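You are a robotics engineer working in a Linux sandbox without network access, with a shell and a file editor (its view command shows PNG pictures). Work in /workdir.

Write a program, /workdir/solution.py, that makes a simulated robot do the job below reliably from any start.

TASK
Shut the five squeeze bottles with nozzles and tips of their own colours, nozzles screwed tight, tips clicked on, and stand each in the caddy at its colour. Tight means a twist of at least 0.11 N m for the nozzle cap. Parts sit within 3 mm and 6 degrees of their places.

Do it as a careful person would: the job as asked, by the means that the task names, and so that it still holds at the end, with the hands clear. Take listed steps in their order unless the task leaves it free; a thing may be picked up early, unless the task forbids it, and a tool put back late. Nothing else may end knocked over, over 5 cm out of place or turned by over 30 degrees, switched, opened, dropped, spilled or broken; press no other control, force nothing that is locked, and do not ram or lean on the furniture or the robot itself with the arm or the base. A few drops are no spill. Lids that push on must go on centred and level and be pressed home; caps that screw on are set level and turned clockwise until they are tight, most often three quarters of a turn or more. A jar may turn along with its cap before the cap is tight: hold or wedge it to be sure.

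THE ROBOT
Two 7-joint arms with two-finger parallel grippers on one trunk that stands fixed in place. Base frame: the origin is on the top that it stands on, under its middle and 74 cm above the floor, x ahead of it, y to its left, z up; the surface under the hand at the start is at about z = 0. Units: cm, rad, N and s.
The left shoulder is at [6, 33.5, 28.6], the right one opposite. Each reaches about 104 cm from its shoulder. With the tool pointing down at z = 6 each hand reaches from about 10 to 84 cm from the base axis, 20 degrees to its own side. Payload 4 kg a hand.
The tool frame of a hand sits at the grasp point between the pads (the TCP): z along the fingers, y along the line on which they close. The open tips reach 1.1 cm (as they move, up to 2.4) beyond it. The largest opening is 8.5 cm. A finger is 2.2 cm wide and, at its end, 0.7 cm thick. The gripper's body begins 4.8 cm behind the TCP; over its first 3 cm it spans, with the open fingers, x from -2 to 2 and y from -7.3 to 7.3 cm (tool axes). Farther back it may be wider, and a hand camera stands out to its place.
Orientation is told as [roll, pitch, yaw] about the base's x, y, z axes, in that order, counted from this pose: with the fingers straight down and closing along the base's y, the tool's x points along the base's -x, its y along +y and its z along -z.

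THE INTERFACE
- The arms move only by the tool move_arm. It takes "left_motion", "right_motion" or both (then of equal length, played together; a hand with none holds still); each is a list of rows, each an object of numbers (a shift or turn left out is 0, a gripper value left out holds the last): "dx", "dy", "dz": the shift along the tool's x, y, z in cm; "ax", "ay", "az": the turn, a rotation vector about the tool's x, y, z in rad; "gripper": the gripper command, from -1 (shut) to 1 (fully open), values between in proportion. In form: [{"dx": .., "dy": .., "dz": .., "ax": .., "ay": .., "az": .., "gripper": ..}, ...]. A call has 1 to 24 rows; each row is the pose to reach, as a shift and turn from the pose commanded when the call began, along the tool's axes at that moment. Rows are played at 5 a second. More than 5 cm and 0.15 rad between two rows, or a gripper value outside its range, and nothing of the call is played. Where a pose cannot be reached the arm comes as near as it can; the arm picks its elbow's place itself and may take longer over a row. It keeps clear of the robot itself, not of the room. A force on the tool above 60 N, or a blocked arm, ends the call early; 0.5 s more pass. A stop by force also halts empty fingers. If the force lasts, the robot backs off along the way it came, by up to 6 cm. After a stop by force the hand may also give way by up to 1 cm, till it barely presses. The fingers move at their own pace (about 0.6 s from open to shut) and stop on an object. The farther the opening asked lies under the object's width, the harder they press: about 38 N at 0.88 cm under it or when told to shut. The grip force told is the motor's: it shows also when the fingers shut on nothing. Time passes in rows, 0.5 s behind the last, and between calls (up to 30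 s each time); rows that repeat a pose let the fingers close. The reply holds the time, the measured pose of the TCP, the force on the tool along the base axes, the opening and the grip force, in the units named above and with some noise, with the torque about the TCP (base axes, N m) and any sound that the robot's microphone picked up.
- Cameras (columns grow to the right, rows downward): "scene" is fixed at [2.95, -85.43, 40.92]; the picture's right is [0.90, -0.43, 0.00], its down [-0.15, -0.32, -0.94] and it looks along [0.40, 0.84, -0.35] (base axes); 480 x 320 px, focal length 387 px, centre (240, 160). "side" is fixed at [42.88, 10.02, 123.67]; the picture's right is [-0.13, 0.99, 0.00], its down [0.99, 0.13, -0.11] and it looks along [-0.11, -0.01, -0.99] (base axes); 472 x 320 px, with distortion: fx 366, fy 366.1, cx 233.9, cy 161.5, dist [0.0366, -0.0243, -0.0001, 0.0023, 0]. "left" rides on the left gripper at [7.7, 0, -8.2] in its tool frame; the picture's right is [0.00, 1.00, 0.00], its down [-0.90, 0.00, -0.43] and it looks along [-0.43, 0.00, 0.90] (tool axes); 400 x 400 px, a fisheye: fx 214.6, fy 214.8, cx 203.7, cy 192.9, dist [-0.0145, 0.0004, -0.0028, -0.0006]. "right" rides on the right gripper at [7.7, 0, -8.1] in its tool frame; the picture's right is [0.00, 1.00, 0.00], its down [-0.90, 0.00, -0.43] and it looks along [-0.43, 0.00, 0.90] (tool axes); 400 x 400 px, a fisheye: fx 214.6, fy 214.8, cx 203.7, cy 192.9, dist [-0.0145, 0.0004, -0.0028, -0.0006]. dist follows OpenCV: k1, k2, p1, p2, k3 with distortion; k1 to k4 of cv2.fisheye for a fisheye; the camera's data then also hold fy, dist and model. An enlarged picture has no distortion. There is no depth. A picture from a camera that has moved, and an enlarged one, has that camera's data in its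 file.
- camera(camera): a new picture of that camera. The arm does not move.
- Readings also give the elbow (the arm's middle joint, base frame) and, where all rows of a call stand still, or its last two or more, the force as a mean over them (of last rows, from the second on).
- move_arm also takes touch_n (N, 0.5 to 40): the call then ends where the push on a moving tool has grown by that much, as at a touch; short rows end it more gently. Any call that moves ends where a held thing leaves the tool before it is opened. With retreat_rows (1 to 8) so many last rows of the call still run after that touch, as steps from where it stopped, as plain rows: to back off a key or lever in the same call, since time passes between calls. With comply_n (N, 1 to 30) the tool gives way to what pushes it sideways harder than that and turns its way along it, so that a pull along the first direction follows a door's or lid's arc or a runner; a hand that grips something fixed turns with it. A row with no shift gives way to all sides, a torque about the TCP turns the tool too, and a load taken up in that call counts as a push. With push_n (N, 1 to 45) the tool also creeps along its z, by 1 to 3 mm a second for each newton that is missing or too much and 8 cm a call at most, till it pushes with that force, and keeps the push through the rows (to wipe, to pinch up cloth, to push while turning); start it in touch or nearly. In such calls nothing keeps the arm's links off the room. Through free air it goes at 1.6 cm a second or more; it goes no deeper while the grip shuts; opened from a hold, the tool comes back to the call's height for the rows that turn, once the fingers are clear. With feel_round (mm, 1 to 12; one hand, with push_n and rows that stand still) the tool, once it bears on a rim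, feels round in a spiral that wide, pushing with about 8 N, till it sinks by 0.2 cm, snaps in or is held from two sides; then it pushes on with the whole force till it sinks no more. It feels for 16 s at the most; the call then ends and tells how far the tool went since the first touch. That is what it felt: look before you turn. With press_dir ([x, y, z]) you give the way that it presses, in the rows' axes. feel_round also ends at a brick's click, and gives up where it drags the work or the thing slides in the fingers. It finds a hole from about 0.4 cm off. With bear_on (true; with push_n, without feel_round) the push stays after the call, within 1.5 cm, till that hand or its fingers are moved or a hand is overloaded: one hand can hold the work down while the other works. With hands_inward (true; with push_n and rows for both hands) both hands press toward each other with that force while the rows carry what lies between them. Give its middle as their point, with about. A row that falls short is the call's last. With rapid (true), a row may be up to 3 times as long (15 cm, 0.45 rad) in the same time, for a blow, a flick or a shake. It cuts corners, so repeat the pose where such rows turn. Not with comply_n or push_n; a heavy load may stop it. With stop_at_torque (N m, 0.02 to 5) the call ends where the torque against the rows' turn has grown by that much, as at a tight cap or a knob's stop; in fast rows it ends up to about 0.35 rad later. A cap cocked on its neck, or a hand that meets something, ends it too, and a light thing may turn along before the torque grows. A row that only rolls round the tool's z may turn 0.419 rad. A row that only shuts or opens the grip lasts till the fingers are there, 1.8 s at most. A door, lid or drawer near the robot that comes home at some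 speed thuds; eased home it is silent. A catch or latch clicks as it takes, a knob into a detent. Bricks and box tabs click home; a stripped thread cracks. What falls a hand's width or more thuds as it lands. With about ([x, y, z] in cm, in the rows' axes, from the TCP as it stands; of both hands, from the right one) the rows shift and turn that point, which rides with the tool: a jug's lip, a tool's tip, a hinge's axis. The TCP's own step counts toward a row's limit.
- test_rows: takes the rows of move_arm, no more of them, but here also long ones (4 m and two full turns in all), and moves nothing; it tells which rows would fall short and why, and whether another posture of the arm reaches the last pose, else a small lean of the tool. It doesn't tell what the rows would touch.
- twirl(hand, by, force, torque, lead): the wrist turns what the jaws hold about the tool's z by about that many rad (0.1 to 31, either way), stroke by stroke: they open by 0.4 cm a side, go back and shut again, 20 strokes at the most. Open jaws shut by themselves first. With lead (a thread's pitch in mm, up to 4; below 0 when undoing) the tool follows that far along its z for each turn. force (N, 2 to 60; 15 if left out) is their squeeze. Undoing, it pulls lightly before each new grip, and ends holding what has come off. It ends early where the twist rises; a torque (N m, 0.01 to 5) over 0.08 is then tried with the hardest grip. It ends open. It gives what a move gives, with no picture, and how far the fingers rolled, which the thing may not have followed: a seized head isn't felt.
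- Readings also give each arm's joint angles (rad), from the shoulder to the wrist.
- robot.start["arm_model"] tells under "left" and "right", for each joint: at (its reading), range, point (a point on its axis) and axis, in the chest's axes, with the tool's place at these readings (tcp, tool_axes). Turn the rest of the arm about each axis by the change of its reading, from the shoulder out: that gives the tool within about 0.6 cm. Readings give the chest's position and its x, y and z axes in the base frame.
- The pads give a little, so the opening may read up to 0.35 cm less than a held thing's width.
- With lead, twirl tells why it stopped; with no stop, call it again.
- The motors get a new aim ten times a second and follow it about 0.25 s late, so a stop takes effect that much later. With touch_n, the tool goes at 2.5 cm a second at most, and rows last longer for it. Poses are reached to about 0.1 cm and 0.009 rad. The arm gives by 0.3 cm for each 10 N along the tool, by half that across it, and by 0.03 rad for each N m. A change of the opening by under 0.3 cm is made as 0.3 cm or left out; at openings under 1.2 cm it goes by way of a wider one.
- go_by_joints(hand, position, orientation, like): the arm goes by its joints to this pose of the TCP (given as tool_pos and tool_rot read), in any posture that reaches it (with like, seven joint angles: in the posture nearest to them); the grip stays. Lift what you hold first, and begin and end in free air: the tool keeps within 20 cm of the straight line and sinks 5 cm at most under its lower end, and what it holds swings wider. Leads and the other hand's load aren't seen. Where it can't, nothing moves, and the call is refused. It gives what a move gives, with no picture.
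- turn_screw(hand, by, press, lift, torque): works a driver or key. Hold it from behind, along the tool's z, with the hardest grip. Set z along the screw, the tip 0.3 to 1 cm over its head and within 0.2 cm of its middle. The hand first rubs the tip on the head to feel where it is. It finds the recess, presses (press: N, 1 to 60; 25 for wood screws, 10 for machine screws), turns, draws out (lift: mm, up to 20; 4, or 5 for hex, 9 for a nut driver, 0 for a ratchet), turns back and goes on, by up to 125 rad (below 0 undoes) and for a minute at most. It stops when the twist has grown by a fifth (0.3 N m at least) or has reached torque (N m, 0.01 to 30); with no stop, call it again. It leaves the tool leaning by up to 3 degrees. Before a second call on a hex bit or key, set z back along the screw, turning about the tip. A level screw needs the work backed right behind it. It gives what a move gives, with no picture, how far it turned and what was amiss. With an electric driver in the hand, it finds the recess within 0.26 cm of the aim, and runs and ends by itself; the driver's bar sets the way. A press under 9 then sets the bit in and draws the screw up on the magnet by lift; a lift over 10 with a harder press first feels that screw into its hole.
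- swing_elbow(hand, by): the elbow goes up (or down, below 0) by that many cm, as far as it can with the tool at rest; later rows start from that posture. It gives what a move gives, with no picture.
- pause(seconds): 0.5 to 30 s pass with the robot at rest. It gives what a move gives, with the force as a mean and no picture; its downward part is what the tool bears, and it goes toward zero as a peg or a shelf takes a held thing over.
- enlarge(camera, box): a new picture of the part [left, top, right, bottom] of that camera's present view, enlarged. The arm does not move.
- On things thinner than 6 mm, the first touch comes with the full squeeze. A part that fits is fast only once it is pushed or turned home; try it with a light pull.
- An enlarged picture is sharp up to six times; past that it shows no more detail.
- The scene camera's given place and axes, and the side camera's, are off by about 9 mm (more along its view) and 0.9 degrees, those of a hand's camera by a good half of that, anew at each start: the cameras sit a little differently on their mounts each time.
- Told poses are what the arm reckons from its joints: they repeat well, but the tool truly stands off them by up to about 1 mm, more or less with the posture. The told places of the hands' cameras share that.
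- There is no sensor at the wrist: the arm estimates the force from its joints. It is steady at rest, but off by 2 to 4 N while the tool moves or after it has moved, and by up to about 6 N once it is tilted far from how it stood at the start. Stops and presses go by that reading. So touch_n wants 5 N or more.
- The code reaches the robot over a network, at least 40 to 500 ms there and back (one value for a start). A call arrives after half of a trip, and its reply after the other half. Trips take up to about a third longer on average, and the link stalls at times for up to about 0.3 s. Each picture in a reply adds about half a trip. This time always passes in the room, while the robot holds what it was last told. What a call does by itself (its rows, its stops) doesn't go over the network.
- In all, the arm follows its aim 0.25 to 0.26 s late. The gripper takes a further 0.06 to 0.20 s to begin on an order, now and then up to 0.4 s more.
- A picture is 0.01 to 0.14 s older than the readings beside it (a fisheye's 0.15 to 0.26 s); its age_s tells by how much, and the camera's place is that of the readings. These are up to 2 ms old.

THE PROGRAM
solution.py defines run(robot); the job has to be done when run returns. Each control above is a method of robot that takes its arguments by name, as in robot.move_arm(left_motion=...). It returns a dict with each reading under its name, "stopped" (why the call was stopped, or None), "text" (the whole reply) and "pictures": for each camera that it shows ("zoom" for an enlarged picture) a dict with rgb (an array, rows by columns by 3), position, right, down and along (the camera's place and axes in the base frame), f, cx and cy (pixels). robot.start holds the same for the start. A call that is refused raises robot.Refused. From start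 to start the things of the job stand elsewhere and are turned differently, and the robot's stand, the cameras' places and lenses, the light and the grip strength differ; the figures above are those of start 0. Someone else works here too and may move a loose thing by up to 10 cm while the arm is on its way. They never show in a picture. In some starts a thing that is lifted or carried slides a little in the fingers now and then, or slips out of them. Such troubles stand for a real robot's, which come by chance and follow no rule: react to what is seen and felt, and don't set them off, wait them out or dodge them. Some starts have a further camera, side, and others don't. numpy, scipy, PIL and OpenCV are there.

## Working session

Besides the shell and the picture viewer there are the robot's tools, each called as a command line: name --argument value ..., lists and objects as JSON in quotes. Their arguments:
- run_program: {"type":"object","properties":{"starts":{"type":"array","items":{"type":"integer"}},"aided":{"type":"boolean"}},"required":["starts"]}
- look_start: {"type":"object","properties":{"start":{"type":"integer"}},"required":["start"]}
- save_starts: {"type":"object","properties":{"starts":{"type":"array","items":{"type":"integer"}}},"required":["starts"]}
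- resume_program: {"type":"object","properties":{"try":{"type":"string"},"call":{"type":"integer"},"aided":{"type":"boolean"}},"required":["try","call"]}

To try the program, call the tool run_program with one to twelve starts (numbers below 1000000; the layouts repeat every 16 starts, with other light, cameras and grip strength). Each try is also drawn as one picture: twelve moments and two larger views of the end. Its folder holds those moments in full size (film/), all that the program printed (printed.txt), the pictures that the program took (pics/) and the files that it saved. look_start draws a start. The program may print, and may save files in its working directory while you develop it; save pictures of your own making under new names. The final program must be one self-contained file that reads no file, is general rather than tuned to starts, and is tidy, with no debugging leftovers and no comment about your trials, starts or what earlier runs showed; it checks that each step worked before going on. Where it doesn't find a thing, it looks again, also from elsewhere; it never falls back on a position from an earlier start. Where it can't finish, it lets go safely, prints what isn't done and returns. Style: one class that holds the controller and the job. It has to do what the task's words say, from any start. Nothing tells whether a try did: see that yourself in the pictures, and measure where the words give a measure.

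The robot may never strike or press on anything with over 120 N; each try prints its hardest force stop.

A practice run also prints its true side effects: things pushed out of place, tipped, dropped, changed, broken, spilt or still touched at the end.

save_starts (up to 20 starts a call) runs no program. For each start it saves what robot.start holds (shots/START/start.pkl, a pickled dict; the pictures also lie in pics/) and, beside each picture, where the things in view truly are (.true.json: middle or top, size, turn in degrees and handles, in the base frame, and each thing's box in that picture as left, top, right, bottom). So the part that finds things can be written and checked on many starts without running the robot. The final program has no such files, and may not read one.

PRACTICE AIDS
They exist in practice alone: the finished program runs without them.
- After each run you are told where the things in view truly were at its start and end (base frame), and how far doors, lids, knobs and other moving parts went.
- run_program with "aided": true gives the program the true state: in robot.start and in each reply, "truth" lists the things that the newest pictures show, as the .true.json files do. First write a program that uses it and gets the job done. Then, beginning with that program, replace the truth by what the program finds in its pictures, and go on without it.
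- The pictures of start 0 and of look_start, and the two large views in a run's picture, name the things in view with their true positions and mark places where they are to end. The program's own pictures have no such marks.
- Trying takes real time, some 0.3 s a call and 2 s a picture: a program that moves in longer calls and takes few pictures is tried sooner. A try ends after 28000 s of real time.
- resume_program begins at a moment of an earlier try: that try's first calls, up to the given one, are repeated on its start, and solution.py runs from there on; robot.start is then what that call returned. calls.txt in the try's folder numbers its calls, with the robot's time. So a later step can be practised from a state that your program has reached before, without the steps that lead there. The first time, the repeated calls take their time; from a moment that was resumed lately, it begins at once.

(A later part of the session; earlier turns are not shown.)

run_program --starts '[73,89,105]' --aided true

```text
start 73: the program ran to its end; ended at 107 s after 102 calls; force stops 0; side effects: none; picture: runs/035_start73/film.png
truly, at the start (base frame, cm): bottle caddy middle [30.8, 14.0, 2.1], turned -90.0 degrees; squeeze bottle middle [33.1, 49.4, 6.4], turned -144.0 degrees; squeeze bottle middle [3.3, 42.5, 5.5], turned 46.0 degrees; squeeze bottle middle [32.1, 42.9, 6.4], turned 178.0 degrees; squeeze bottle middle [21.5, 24.2, 5.5], turned 13.0 degrees; squeeze bottle middle [24.8, 45.0, 6.4], turned -105.0 degrees; nozzle cap middle [42.3, 1.4, 1.4], turned -7.0 degrees; tip cap middle [38.0, -1.7, 0.6], turned 45.0 degrees; nozzle cap middle [40.8, -24.6, 2.3], turned -123.0 degrees; tip cap middle [37.8, -11.3, 1.6], turned 174.0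 degrees; nozzle cap middle [27.4, -17.7, 2.3], turned 72.0 degrees; tip cap middle [58.8, -9.0, 0.7], turned -92.0 degrees; nozzle cap middle [35.9, -26.4, 2.3], turned 29.0 degrees; tip cap middle [38.8, -36.2, 0.7], turned -34.0 degrees; nozzle cap middle [16.0, 1.2, 1.4], turned -48.0 degrees; tip cap middle [38.6, 7.9, 0.7], turned 167.0 degrees
truly, at the end (base frame, cm): bottle caddy middle [30.8, 14.0, 2.1], turned -90.0 degrees; squeeze bottle middle [33.1, 49.4, 6.4], turned -144.0 degrees; squeeze bottle middle [3.3, 42.5, 5.5], turned 46.0 degrees; squeeze bottle middle [32.1, 42.9, 6.4], turned 178.0 degrees; squeeze bottle middle [21.5, 24.2, 5.5], turned 13.0 degrees; squeeze bottle middle [24.8, 45.0, 6.4], turned -105.0 degrees; nozzle cap middle [42.3, 1.4, 1.4], turned -7.0 degrees; tip cap middle [38.0, -1.7, 0.6], turned 45.0 degrees; nozzle cap middle [40.8, -24.6, 2.3], turned -123.0 degrees; tip cap middle [37.8, -11.3, 1.6], turned 174.0 degrees; nozzle cap middle [27.4, -17.7, 2.3], turned 72.0 degrees; tip cap middle [58.8, -9.0, 0.7], turned -92.0 degrees; nozzle cap middle [35.9, -26.4, 2.3], turned 29.0 degrees; tip cap middle [38.8, -36.2, 0.7], turned -34.0 degrees; nozzle cap middle [16.0, 1.2, 1.4], turned -48.0 degrees; tip cap middle [38.6, 7.9, 0.7], turned 167.0 degrees
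EXC TypeError("unhashable type: 'set'")
clock 106 calls 102 cpu 24

start 89: the program ran to its end; ended at 130 s after 102 calls; force stops 0; side effects: none; picture: runs/035_start89/film.png
truly, at the start (base frame, cm): bottle caddy middle [30.8, 14.0, 2.1], turned -90.0 degrees; squeeze bottle middle [33.1, 49.4, 6.4], turned -144.0 degrees; squeeze bottle middle [3.3, 42.5, 5.5], turned 46.0 degrees; squeeze bottle middle [32.1, 42.9, 6.4], turned 178.0 degrees; squeeze bottle middle [21.5, 24.2, 5.5], turned 13.0 degrees; squeeze bottle middle [24.8, 45.0, 6.4], turned -105.0 degrees; nozzle cap middle [42.3, 1.4, 1.4], turned -7.0 degrees; tip cap middle [38.0, -1.7, 0.6], turned 45.0 degrees; nozzle cap middle [40.8, -24.6, 2.3], turned -123.0 degrees; tip cap middle [37.8, -11.3, 1.6], turned 174.0 degrees; nozzle cap middle [27.4, -17.7, 2.3], turned 72.0 degrees; tip cap middle [58.8, -9.0, 0.7], turned -92.0 degrees; nozzle cap middle [35.9, -26.4, 2.3], turned 29.0 degrees; tip cap middle [38.8, -36.2, 0.7], turned -34.0 degrees; nozzle cap middle [16.0, 1.2, 1.4], turned -48.0 degrees; tip cap middle [38.6, 7.9, 0.7], turned 167.0 degrees
truly, at the end (base frame, cm): bottle caddy middle [30.8, 14.0, 2.1], turned -90.0 degrees; squeeze bottle middle [33.1, 49.4, 6.4], turned -144.0 degrees; squeeze bottle middle [3.3, 42.5, 5.5], turned 46.0 degrees; squeeze bottle middle [32.1, 42.9, 6.4], turned 178.0 degrees; squeeze bottle middle [21.5, 24.2, 5.5], turned 13.0 degrees; squeeze bottle middle [24.8, 45.0, 6.4], turned -105.0 degrees; nozzle cap middle [42.3, 1.4, 1.4], turned -7.0 degrees; tip cap middle [38.0, -1.7, 0.6], turned 45.0 degrees; nozzle cap middle [40.8, -24.6, 2.3], turned -123.0 degrees; tip cap middle [37.8, -11.3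, 1.6], turned 174.0 degrees; nozzle cap middle [27.4, -17.7, 2.3], turned 72.0 degrees; tip cap middle [58.8, -9.0, 0.7], turned -92.0 degrees; nozzle cap middle [35.9, -26.4, 2.3], turned 29.0 degrees; tip cap middle [38.8, -36.2, 0.7], turned -34.0 degrees; nozzle cap middle [16.0, 1.2, 1.4], turned -48.0 degrees; tip cap middle [38.6, 7.9, 0.7], turned 167.0 degrees
EXC TypeError("unhashable type: 'set'")
clock 128 calls 102 cpu 21

start 105: the program ran to its end; ended at 112 s after 103 calls; force stops 0; side effects: none; picture: runs/035_start105/film.png
truly, at the start (base frame, cm): bottle caddy middle [30.8, 14.0, 2.1], turned -90.0 degrees; squeeze bottle middle [33.1, 49.4, 6.4], turned -144.0 degrees; squeeze bottle middle [3.3, 42.5, 5.5], turned 46.0 degrees; squeeze bottle middle [32.1, 42.9, 6.4], turned 178.0 degrees; squeeze bottle middle [21.5, 24.2, 5.5], turned 13.0 degrees; squeeze bottle middle [24.8, 45.0, 6.4], turned -105.0 degrees; nozzle cap middle [42.3, 1.4, 1.4], turned -7.0 degrees; tip cap middle [38.0, -1.7, 0.6], turned 45.0 degrees; nozzle cap middle [40.8, -24.6, 2.3], turned -123.0 degrees; tip cap middle [37.8, -11.3, 1.6], turned 174.0 degrees; nozzle cap middle [27.4, -17.7, 2.3], turned 72.0 degrees; nozzle cap middle [35.9, -26.4, 2.3], turned 29.0 degrees; tip cap middle [38.8, -36.2, 0.7], turned -34.0 degrees; nozzle cap middle [16.0, 1.2, 1.4], turned -48.0 degrees; tip cap middle [38.6, 7.9, 0.7], turned 167.0 degrees; paint caddy leaflet middle [55.6, 16.5, 13.3], turned -90.0 degrees
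truly, at the end (base frame, cm): bottle caddy middle [30.8, 14.0, 2.1], turned -90.0 degrees; squeeze bottle middle [33.1, 49.4, 6.4], turned -144.0 degrees; squeeze bottle middle [3.3, 42.5, 5.5], turned 46.0 degrees; squeeze bottle middle [32.1, 42.9, 6.4], turned 178.0 degrees; squeeze bottle middle [21.5, 24.2, 5.5], turned 13.0 degrees; squeeze bottle middle [24.8, 45.0, 6.4], turned -105.0 degrees; nozzle cap middle [42.3, 1.4, 1.4], turned -7.0 degrees; tip cap middle [38.0, -1.7, 0.6], turned 45.0 degrees; nozzle cap middle [40.8, -24.6, 2.3], turned -123.0 degrees; tip cap middle [37.8, -11.3, 1.6], turned 174.0 degrees; nozzle cap middle [27.4, -17.7, 2.3], turned 72.0 degrees; nozzle cap middle [35.9, -26.4, 2.3], turned 29.0 degrees; tip cap middle [38.8, -36.2, 0.7], turned -34.0 degrees; nozzle cap middle [16.0, 1.2, 1.4], turned -48.0 degrees; tip cap middle [38.6, 7.9, 0.7], turned 167.0 degrees; parts board middle [30.8, -17.0, 0.8], turned -90.0 degrees
EXC TypeError("unhashable type: 'set'")
clock 111 calls 103 cpu 22
```

```bash
cd /workdir && ls && wc -l src/*.py && cat src/90_debug.py && cat m_corner.py && cat mk.sh && ls runs | tail -20
```

```text
__pycache__
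d1.txt
d2.txt
dev.py
dry.py
e1.py
e2.py
e3.py
e4.py
g1.py
k1.py
last.sh
legs.pkl
lg.sh
m_corner.py
m_look.py
m_one.py
mk.sh
o1
o2
pics
probe2.py
probe_base.py
rooms.py
runs
shots
solution.py
src
src_029
src_033
start0
stuck.pkl
sub.py
sv.py
t1.py
t10.py
t11.py
t12.py
t13.py
t14.py
t15.py
t16.py
t17.py
t18.py
t19.py
t2.py
t20.py
t21.py
t22.py
t23.py
t24.py
t25.py
t26.py
t27.py
t28.py
t29.py
t3.py
t30.py
t31.py
t32.py
t33.py
t34.py
t35.py
t36.py
t37.py
t38.py
t39.py
t4.py
t40.py
t41.py
t42.py
t43.py
t44.py
t45.py
t46.py
t5.py
t6.py
t7.py
t8.py
t9.py
util.py
v
views
zs.py
   139 src/00_head.py
   218 src/10_geom.py
   361 src/20_arm.py
   416 src/30_see.py
   204 src/35_stock.py
   261 src/40_hand.py
   440 src/50_job.py
   116 src/90_debug.py
  2155 total


# ---- development only
import pickle, time, traceback, os
np.set_printoptions(precision=2, suppress=True, linewidth=220)
LOG = open('log.txt', 'w', buffering=1)
def log(*a): print(*a, file=LOG)
MAX_SETBACKS = 12
STATE = Record(quiet=False, setbacks=0, calls=0, truth={}, views=0, depth=0)
def show(t):
    return f'{t.kind[0]}:{t.colour} {t.base} {t.axis} {[h for _, h in t.mounted] or ""}' if t else 'None'
def truth_error(t):
    name = {'bottle': 'squeeze bottle', 'nozzle': 'nozzle cap', 'tip': 'tip cap'}[t.kind]
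    c = t.base + t.axis * LENGTH[t.kind] / 2
    tt = [u for u in STATE.truth if u['name'] == name]
    if not tt: return ''
    u = min(tt, key=lambda u: np.linalg.norm(c - u['centre']))
    return f' err {c - u["centre"]} tilt {u["tilt"]}'
def brief(v):
    if isinstance(v, Record) and hasattr(v, 'kind'): return show(v) + truth_error(v)
    if isinstance(v, Record) and hasattr(v, 'rgb'): return f'v{getattr(v, "number", "")}'
    if isinstance(v, Record): return '{' + ' '.join(f'{k}={brief(x)}' for k, x in vars(v).items() if k not in ('poses', 'origins', 'rays', 'pixel', 'from_left')) + '}'
    if isinstance(v, np.ndarray) and v.shape == (4, 4): return f'<{v[:3, 3]} x{v[:3, 0]} z{v[:3, 2]}>'
    if isinstance(v, np.ndarray) and v.size > 12: return 'array'
    if isinstance(v, (list, tuple)): return '[' + ', '.join(brief(x) for x in v) + ']'
    if isinstance(v, (float, np.floating)): return f'{v:.2f}'
    if callable(v): return ''
    return str(v)
def wrap(name, args=True, result=True):
    f = getattr(BottleJob, name)
    def g(self, *a, **k):
        head = f'{self.reading["clock"]:.0f}s #{STATE.calls} ' + ' ' * STATE.depth + name
        if args: log(head, brief(a)[1:-1][:args if args > 1 else 200])
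        STATE.depth += 1
        try: r = f(self, *a, **k)
        finally: STATE.depth -= 1
        if result and r is not None or result == 2: log(head, '->', brief(r))
        return r
    setattr(BottleJob, name, g)
for n in 'first_look survey search rearrange put_down hold_up_lying hold_up_standing mount screw_on set_aside press_tip stand_in_caddy take_stock empty_hands recover finish release'.split(): wrap(n, 60, False)
for n in 'make_way choose_grasp examine fit_to_both feel close_on sight_hole find_caddy'.split(): wrap(n, False, 2)
wrap('travel', 80, False)
_call = BottleJob.call
def call(self, control, **k):
    STATE.calls += 1
    try: r = _call(self, control, **k)
    except Setback as e:
        log(f'#{STATE.calls} refused' if isinstance(e, NoWay) else f'#{STATE.calls} !! {e}'); raise
    if r.get('truth'): STATE.truth = r['truth']
    if k.get('right_motion') and set(k['right_motion'][0]) == {'az', 'dz'}:
        log(f'#{STATE.calls} turn', self.last_moment, r['left_moment'][2], r['right_moment'][2], '%.2f' % self.twist(), r['right_tool_rot'][2], r['right_tool_pos'], (r['stopped'] or '')[:18])
    self.last_moment = self.reading['left_moment'][2]
    if r.get('heard') or control == 'twirl' or 'push_n' in k or (r.get('stopped') and 'touch_n' not in k):
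        log(f'{r["clock"]:.0f}s #{STATE.calls} ** {control}', k.get('push_n', ''), r.get('heard'), r.get('stopped'), r.get('fingers rolled', ''), r['right_tool_pos'], r['right_force'], r['right_moment'])
    return r
BottleJob.call = call
os.makedirs('views', exist_ok=True)
_way = BottleJob.way
def way(self, hand, goal, gap):
    t = time.process_time(); r = _way(self, hand, goal, gap)
    if not r or len(r) > 2: log(f'#{STATE.calls} way {hand} gap {gap:.1f} corners {r and len(r)} cpu {time.process_time() - t:.0f}', self.joints(hand), goal, self.joints(OTHER[hand]))
    return r
BottleJob.way = way
def keep(name):
    f = getattr(BottleJob, name)
    def g(self, *a):
        v = f(self, *a); STATE.views += 1; v.number = STATE.views
        d = {k: x for k, x in vars(v).items() if k not in ('rgb', 'masks')}
        d['png'] = cv2.imencode('.png', v.rgb)[1]; d['truth'] = STATE.truth; d['lens'] = self.lens_error
        d['held'] = {h: self.held[h] and self.load(h) for h in HANDS}; d['things'] = self.things; d['caddy'] = self.caddy
        pickle.dump(d, open(f'views/{v.number}.pkl', 'wb'))
        return v
    setattr(BottleJob, name, g)
keep('wide_view'); keep('close_view')
_fit = BottleJob.track
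def fit(self, things, *a, **k):
    r = _fit(self, things, *a, **k)
    if not STATE.quiet: log(f'      fit v{STATE.views} share {r[1]:.2f}', *[f'{t.kind[0]} moved {middle(t) - middle(o)} {np.degrees(angle_between(t.axis, o.axis)):.1f}deg' for t, o in zip(r[0], things)])
    return r
BottleJob.track = fit
_examine = BottleJob.examine
def examine(self, *a):
    STATE.quiet = True
    try: return _examine(self, *a)
    finally: STATE.quiet = False
BottleJob.examine = examine
_update = BottleJob.update
def update(self, views):
    before = {k: t for k, t in self.things.items() if k not in self.lost}
    _update(self, views)
    for k, t in self.things.items():
        if k in self.lost: log('    lost', k)
        elif before.get(k) is not t: log('    found', show(t))
BottleJob.update = update
_advance = BottleJob.advance
def advance(self, colour):
    pickle.dump({k: v for k, v in vars(self).items() if k not in ('robot', 'heights', 'swollen', 'reading')}, open(f'views/state{STATE.calls}.pkl', 'wb'))
    try: _advance(self, colour)
    except Setback as e:
        log('!! SETBACK', e); STATE.setbacks += 1
        if STATE.setbacks > MAX_SETBACKS: raise RuntimeError('too many setbacks')
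        raise
BottleJob.advance = advance
def run(robot):
    job = BottleJob(robot)
    pickle.dump(robot.start, open('views/start.pkl', 'wb'))
    t = time.process_time()
    try: MAIN(job)
    except Exception as e: log(traceback.format_exc()); print('EXC', repr(e))
    print(f'clock {job.reading["clock"]:.0f} calls {STATE.calls} cpu {time.process_time() - t:.0f}')
MAIN = BottleJob.run
import builtins
_said = set()
def print(*a, **k):
    if 'file' in k: return builtins.print(*a, **k)
    if a not in _said: _said.add(a); builtins.print(*a)
MAX_SETBACKS = 2
def MAIN(job):
    job.first_look()
    key = max((k for k in job.things if k[0] == 'tip' and k not in job.lost), key=lambda k: job.things[k].base[0])
    print(key, job.lost)
    job.rearrange(['right'], key, anyhow)
    print('moved')
#!/bin/bash
# usage: mk.sh [extra file]  -> development build
cd /workdir; cat src/[0-9]*.py $1 > solution.py; python -m py_compile solution.py
029_start6
029_start9
030_start6
031_start2
032_start2
033_start0
033_start1
033_start10
033_start11
033_start13
033_start2
033_start3
033_start4
033_start5
033_start7
033_start8
033_start9
035_start105
035_start73
035_start89
```

```bash
cd /workdir && cat src/00_head.py src/10_geom.py
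```

```text
"""Shuts five squeeze bottles with their nozzles and tips and stands them in the caddy.

Lengths are in cm and poses are 4 x 4 matrices in the base frame.  A bottle, a nozzle
and a tip are solids of revolution, told by the middle of their lower end (``base``)
and the direction to their upper end (``axis``).
"""
import contextlib
import functools
import itertools
import warnings
from types import SimpleNamespace as Record

import cv2
import numpy as np
from scipy.ndimage import map_coordinates
from scipy.optimize import least_squares
from scipy.spatial import cKDTree
from scipy.spatial.transform import Rotation

HANDS = ('left', 'right')
SIDE = {'left': 1, 'right': -1}
OTHER = {'left': 'right', 'right': 'left'}
UP = np.array([0., 0., 1.])
FINGERS_DOWN = np.diag([-1., 1., -1.])

# The arms
UPPER_ARM, FOREARM, WRIST_TO_TCP = 42.08, 31.44, 30.95
JOINT_SIGNS = {'left': np.array([-1, 1, 1, 1, 1, 1, 1]), 'right': np.array([1, 1, -1, 1, -1, 1, -1])}
SWINGS, BRANCHES = np.tile(np.linspace(-1.35, 1.35, 13), 2), np.repeat([1, -1], 13)
LINK_RADIUS, LINK_MARGIN, PAD_MARGIN, BODY_MARGIN = 4.8, 5.6, .15, .7
FULL_OPENING = 8.5
LENS = np.array([7.7, 0., -8.2])
LENS_SLANT = np.radians(25.5)


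def unit(v):
    return v / np.linalg.norm(v, axis=-1, keepdims=True)


def heading(azimuth):
    return np.array([np.cos(azimuth), np.sin(azimuth), 0.])


def azimuth_of(v):
    return np.arctan2(v[1], v[0])


def turn(rotvec):
    return Rotation.from_rotvec(rotvec).as_matrix()


def turns(axis, angles):
    """Rotation matrices about a coordinate axis, for an array of angles."""
    i, j = (axis + 1) % 3, (axis + 2) % 3
    out = np.zeros(np.shape(angles) + (3, 3))
    out[..., axis, axis] = 1
    out[..., i, i] = out[..., j, j] = np.cos(angles)
    out[..., j, i] = np.sin(angles)
    out[..., i, j] = -np.sin(angles)
    return out


def pose_of(position, axes=np.eye(3)):
    pose = np.eye(4)
    pose[:3, :3], pose[:3, 3] = axes, position
    return pose


def camera_pose(picture):
    return pose_of(picture['position'], np.column_stack([picture['right'], picture['down'], picture['along']]))


def shifted(pose, by):
    return pose_of(pose[:3, 3] + by, pose[:3, :3])


def backed(pose, by):
    return shifted(pose, -by * pose[:3, 2])


def carried(poses, points):
    """Points given in the frame of one pose or of many, in the base frame."""
    return points @ np.swapaxes(poses[..., :3, :3], -1, -2) + poses[..., None, :3, 3]


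def tool_axes(azimuth, tilt=0.):
    """Fingers down with the camera toward the azimuth; a tilt leans the hand to that side."""
    out = heading(azimuth)
    x, z = np.cos(tilt) * out - np.sin(tilt) * UP, -np.sin(tilt) * out - np.cos(tilt) * UP
    return np.column_stack([x, np.cross(z, x), z])


def viewpoint(target, azimuth, slant, distance):
    """The tool pose whose camera looks at the target from that azimuth, slanted from above."""
    axes = tool_axes(azimuth, slant - LENS_SLANT)
    lens = target + distance * (np.sin(slant) * heading(azimuth) + np.cos(slant) * UP)
    return pose_of(lens - axes @ LENS, axes)


def between(corners):
    """Joint angles in small steps along straight legs."""
    return np.concatenate([np.linspace(a, b, 3 + int(np.abs(b - a).max() / .15 + np.abs(b - a)[:6].max() / .1))
                           for a, b in zip(corners, corners[1:])])


def finger_reach(opening):
    """How far the fingers reach past the TCP."""
    return np.interp(opening, [1.3, 2.8, 4.2, 6, 8.5], [2.4, 2.35, 2.2, 1.88, 1.1])


@functools.lru_cache(256)
def hand_points(opening):
    """Points in the tool frame on the two pads, and on the rest of the hand."""
    def sheet(xs, corners, spacing):
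        line = np.concatenate([np.linspace(a, b, 2 + int(np.linalg.norm(np.subtract(b, a)) / spacing))
                               for a, b in zip(corners, corners[1:])])
        return np.array([(x, side * y, z) for x in xs for y, z in line for side in (-1, 1)])

    def block(xs, y, z_low, z_high):
        return sheet(xs, [(0, z_low), (y, z_low), (y, z_high), (0, z_high)], 1.5)

    half, end = opening / 2, finger_reach(opening)
    pads = np.r_[sheet(np.linspace(-1.1, 1.1, 5), [(half, end), (half + .65, end)], .4),
                 sheet((-1.1, 0, 1.1), [(half, end - 3.7), (half, end), (half + .65, end), (half + .65, end - .6),
                                        (half + 1.4, end - .7), (half + 1.4, end - 3.7)], .6)]
    rings = [(radius * np.cos(a), radius * np.sin(a), z) for a in np.arange(16) * np.pi / 8
             for radius, z in ((3.75, -9.5), (3.75, -11), (4.6, -13))]
    body = np.concatenate([
        sheet((-1.9, 0, 1.9), [(half + 1.4, end - 3.7), (half + 3.4, end - 5), (6.3 + .13 * opening, -7.2), (3.75, -10)], 1.3),
        sheet((-2, 0, 2), [(half, end - 4.5), (min(half, 1.5), -4.8), (0, -4.8)], 1.3), rings,
        block((6.7, 8.3, 10), 1.5, -12, -8.2), block((5, 6.6, 8.2), 4.6, -17, -13.6), block((-5.3, -3.8), 2.5, -12.6, -8.2)])
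    return pads, body


def in_hand(points, opening):
    """Whether points in the tool frame lie within the fingers or the gripper's body."""
    x, y, z = np.abs(points[..., 0]), np.abs(points[..., 1]) - opening / 2, points[..., 2] - finger_reach(opening)
    return (((x < 1.2) & (y > 0) & (y < 1.5) & (z < .1) & (z > -4))
            | ((x < 2) & (y < 3.4) & (z < -3.7) & (z > -16) & ((y > 0) | (points[..., 2] < -4.8))))
CIRCLE = np.array([heading(a) for a in np.arange(72) * np.pi / 36])

# Paint colours: lowest hue, highest hue and least saturation; then the same where the picture is burnt out
COLOURS = {'pink': ((-38, 2, .36), (-55, 0, .22)), 'yellow': ((47, 80, .45), (50, 80, .34)),
           'orange': ((7, 26.5, .45), (7, 30, .40)), 'teal': ((160, 200, .36), (160, 200, .22)),
           'purple': ((248, 318, .29), (255, 300, .25))}

# Convex pieces of each kind of thing, as circles (height, radius) about its axis
SHAPES = {'bottle': [[(0, 1.9), (.15, 2.05), (8.3, 2.05), (9.25, 1.15)], [(9.2, 1.15), (9.47, 1.15)]],
          'nozzle': [[(0, 1.36), (.08, 1.4), (1.5, 1.4), (1.62, 1.27)], [(1.6, .68), (2.72, .53)],
                     [(2.7, .29), (3.8, .29), (4, .17)]],
          'tip': [[(0, .58), (.07, .65), (1.68, .65), (1.83, .58), (1.9, .44)]]}
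NECK = [(9.4, .95), (11, .95)]
LENGTH = {'bottle': 11., 'nozzle': 4., 'tip': 1.9}
RADIUS = {'bottle': 2.05, 'nozzle': 1.4, 'tip': .65}
PICTURE_AREA = {'bottle': (9, 70), 'nozzle': (3.3, 13), 'tip': (.9, 4.6)}
TIP_SEAM = 1.22

# What can sit on a bottle, with its height over the bottle's foot
LOOSE_NOZZLE, TIGHT_NOZZLE = ('nozzle', 10.25), ('nozzle', 9.65)
LOOSE_TIP, CLICKED_TIP = ('tip', 12.55), ('tip', 12.45)

# The furniture
CADDY_SIZE = np.array([29.2, 8., 4.2])
CADDY_FLOOR, HOLE_RADIUS, HOLE_PITCH, LABEL_TO_HOLE, HOLE_TO_MIDDLE = 1., 2.17, 5.5, 3.72, 1.1
LEAFLET_SIZE = (42., 19.3, 27.)
SILL_DEPTH, SILL_HEIGHT = 6., 14.5
BOARD_SIZE = np.array([24., 26.])
BOARD_HEIGHT, PEG_HEIGHT, PEG_PITCH = .9, 1.1, 5.05

# Where the left hand holds a bottle in the air for the right one to work on
HOLD_HEIGHT = 4.8
WORK_FOOT = np.array([31., -10., 20.])
HOLD_POSE = backed(pose_of(WORK_FOOT + HOLD_HEIGHT * UP, tool_axes(np.radians(-115), -np.pi / 2)), .5)
THREAD_PITCH, STROKE, TIGHTENING_TORQUE = .3, 4.7, .3

# What the left camera looks at in a survey (x, y), from which azimuth and how slanted; the right one mirrors it
SURVEY = [(54, 12, 180, 28), (59, 36, -175, 30), (40, 58, -150, 6), (14, 52, -85, -14),
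          (22, 54, -115, 14), (18, 18, -50, 14), (28, 18, 170, 14)]


def paint_mask(view, colour):
    masks = vars(view).setdefault('masks', {})
    if not masks:
        smooth = cv2.GaussianBlur(view.rgb.astype(np.float32) / 255, (0, 0), .7)
        hue, saturation, value = cv2.split(cv2.cvtColor(smooth, cv2.COLOR_RGB2HSV))
        for name, limits in COLOURS.items():
            plain, burnt = [((hue - low) % 360 < high - low) & (saturation > least) for low, high, least in limits]
            masks[name] = cv2.morphologyEx(np.uint8(np.where(value > .97, burnt, plain) & (value > .1)),
                                           cv2.MORPH_OPEN, np.ones((3, 3), np.uint8))
    return masks[colour]


def softened(errors):
    """Residuals for a least-squares fit in which outliers weigh little."""
    return np.sign(errors) * np.sqrt(np.log1p(errors ** 2))


def passing(point, origins, rays):
    """How near the rays pass the point."""
    return np.linalg.norm(np.cross(point - origins, rays), axis=-1)


def meet(origin_a, ray_a, origin_b, ray_b):
    """Where two rays come nearest, and by how much they miss each other."""
    normal = np.cross(ray_a, ray_b)
    size = np.maximum(np.linalg.norm(normal, axis=-1, keepdims=True), 1e-6)
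    gap = origin_b - origin_a
    far = np.sum(np.cross(gap, ray_b) * normal, -1, keepdims=True) / size ** 2
    miss = np.sum(gap * normal, -1, keepdims=True) / size
    return origin_a + far * ray_a + miss * normal / size / 2, miss[..., 0]


def ray_distance(origins, rays, base, axis, pieces):
    """By how much each ray passes the outline of a solid of revolution; below zero inside it."""
    cosine = rays @ axis
    sine = np.sqrt(np.maximum(1 - cosine ** 2, 1e-9))
    offset = origins - base
    offset = offset - np.sum(offset * rays, -1, keepdims=True) * rays
    along = offset @ axis / sine
    across = np.sqrt(np.maximum(np.sum(offset ** 2, -1) - along ** 2, 0))
    angle = np.radians(np.r_[-90, -87:-80:4, -76:-10:7, -8, -4, 0, 4, 8, 13:80:7, 83, 87, 90])
    rise, run = np.sin(angle), np.cos(angle)
    place = across[:, None] * run + along[:, None] * rise
    stretch = np.sqrt(run ** 2 + cosine[:, None] ** 2 * rise ** 2)
    climb = sine[:, None] * rise
    return np.min([(place - np.max([h * climb + r * stretch for h, r in piece], 0)).max(1) for piece in pieces], 0)


def frame_about(axis):
    """Axes whose z is the given direction and whose y is level."""
    y = unit(np.cross(UP, axis)) if abs(axis[2]) < .9999 else np.array([0., 1., 0.])
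    x = unit(np.cross(y, axis))
    return np.column_stack([x, np.cross(axis, x), axis])


def thing_of(kind, colour, base, axis, mounted=()):
    """A bottle, nozzle or tip; mounted lists the (kind, height) of what sits on a bottle."""
    return Record(kind=kind, colour=colour, base=np.array(base, float), axis=np.array(axis, float), mounted=list(mounted))


def moved(thing, pose):
    return thing_of(thing.kind, thing.colour, carried(pose, thing.base[None])[0], pose[:3, :3] @ thing.axis, thing.mounted)


def middle(thing):
    return thing.base + thing.axis * {'bottle': 4.6, 'nozzle': 1.25, 'tip': .95}[thing.kind]


def pointed(thing, axis):
    """The thing turned about its middle."""
    return thing_of(thing.kind, thing.colour, middle(thing) - axis * np.linalg.norm(middle(thing) - thing.base), axis, thing.mounted)


def levelled(thing):
    """The thing standing straight or lying flat, if it nearly does."""
    if abs(thing.axis[2]) > .97:
        return pointed(thing, UP * np.sign(thing.axis[2]))
    if abs(thing.axis[2]) < {'bottle': .1, 'nozzle': .15, 'tip': .3}[thing.kind]:
        return pointed(thing, heading(azimuth_of(thing.axis)))
    return thing


def look_alikes(thing):
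    """The ways of lying that are easily taken for each other: end for end, or a nozzle tipped onto its spout."""
    if stands(thing) or thing.kind == 'tip':
        return [thing]
    flat = heading(azimuth_of(thing.axis))
    if thing.kind == 'nozzle':
        return [pointed(thing, axis) for axis in (flat, unit(flat - .49 * UP), -flat)]
    return [thing, pointed(thing, -thing.axis)]


def between_pads(held):
    """A thing in the tool frame as the shut pads settle it: in their middle, and flat against them."""
    flat = pointed(held, unit(held.axis * ([1, 0, 1] if abs(held.axis[1]) < .8 else [0, 1, 0])))
    return moved(flat, pose_of([0, -middle(held)[1], 0]))


def taken_apart(bottle):
    """The bottle without its topmost part, and that part."""
    *rest, (kind, height) = bottle.mounted
    return [thing_of('bottle', bottle.colour, bottle.base, bottle.axis, rest),
            thing_of(kind, bottle.colour, bottle.base + height * bottle.axis, bottle.axis)]


def stands(thing):
    return abs(thing.axis[2]) > .8


def key_of(thing):
    return thing.kind, thing.colour


def painted_pieces(thing):
    return [[(h + height, r) for h, r in piece] for kind, height in [(thing.kind, 0)] + thing.mounted for piece in SHAPES[kind]]


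def surface(thing, spacing):
    """Points that cover the thing's skin."""
    rings = []
    for piece in painted_pieces(thing) + [NECK] * (thing.kind == 'bottle'):
        corners = np.array([(piece[0][0], 0), *piece, (piece[-1][0], 0)])
        for a, b in zip(corners, corners[1:]):
            for height, radius in np.linspace(a, b, 1 + int(np.linalg.norm(b - a) / spacing), endpoint=False):
                angles = np.linspace(0, 2 * np.pi, 4 + int(6.3 * radius / spacing), endpoint=False)
                rings.append(np.c_[radius * np.cos(angles), radius * np.sin(angles), np.full(len(angles), height)])
    return carried(pose_of(thing.base, frame_about(thing.axis)), np.concatenate(rings))


def lowest(thing):
    """The height of the thing's lowest point."""
    return thing.base[2] + min(h * thing.axis[2] - r * np.hypot(*thing.axis[:2]) for piece in painted_pieces(thing) for h, r in piece)


def off_axis(point, thing):
    """Where a point lies along the thing's axis, and its offset from that axis."""
    along = (point - thing.base) @ thing.axis
    return along, point - thing.base - along * thing.axis


def anyhow(hand, held):
    """Accepts any grasp."""
    return True


def angle_between(a, b):
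    return np.arccos(np.clip(a @ b, -1, 1))


def turn_between(a, b):
    """The least turn that takes one direction into another."""
    return turn(unit(np.cross(a, b) + 1e-12) * angle_between(a, b))


# The height map of the table top
CELL, MAP_CORNER, MAP_SHAPE = .2, np.array([-30., -105.]), (600, 1050)


def cells(points):
    index = np.clip(np.rint((points[..., :2] - MAP_CORNER) / CELL).astype(int), 0, np.array(MAP_SHAPE) - 1)
    return index[..., 0], index[..., 1]


def map_points():
    return MAP_CORNER + CELL * np.stack(np.indices(MAP_SHAPE), -1)


def swollen(heights, margin):
    """A height map grown by a margin, to all sides and upward."""
    sizes = {tuple(1 + 2 * np.ceil(margin / CELL * heading(a)[:2] - .3).astype(int)) for a in (.26, .79, 1.31)}
    return margin + np.max([cv2.dilate(heights, np.ones(size, np.uint8)) for size in sizes], 0)


def pillar(centre, radius, height):
    return np.float32(np.where(np.linalg.norm(map_points() - centre[:2], axis=-1) < radius, height, -10))
```

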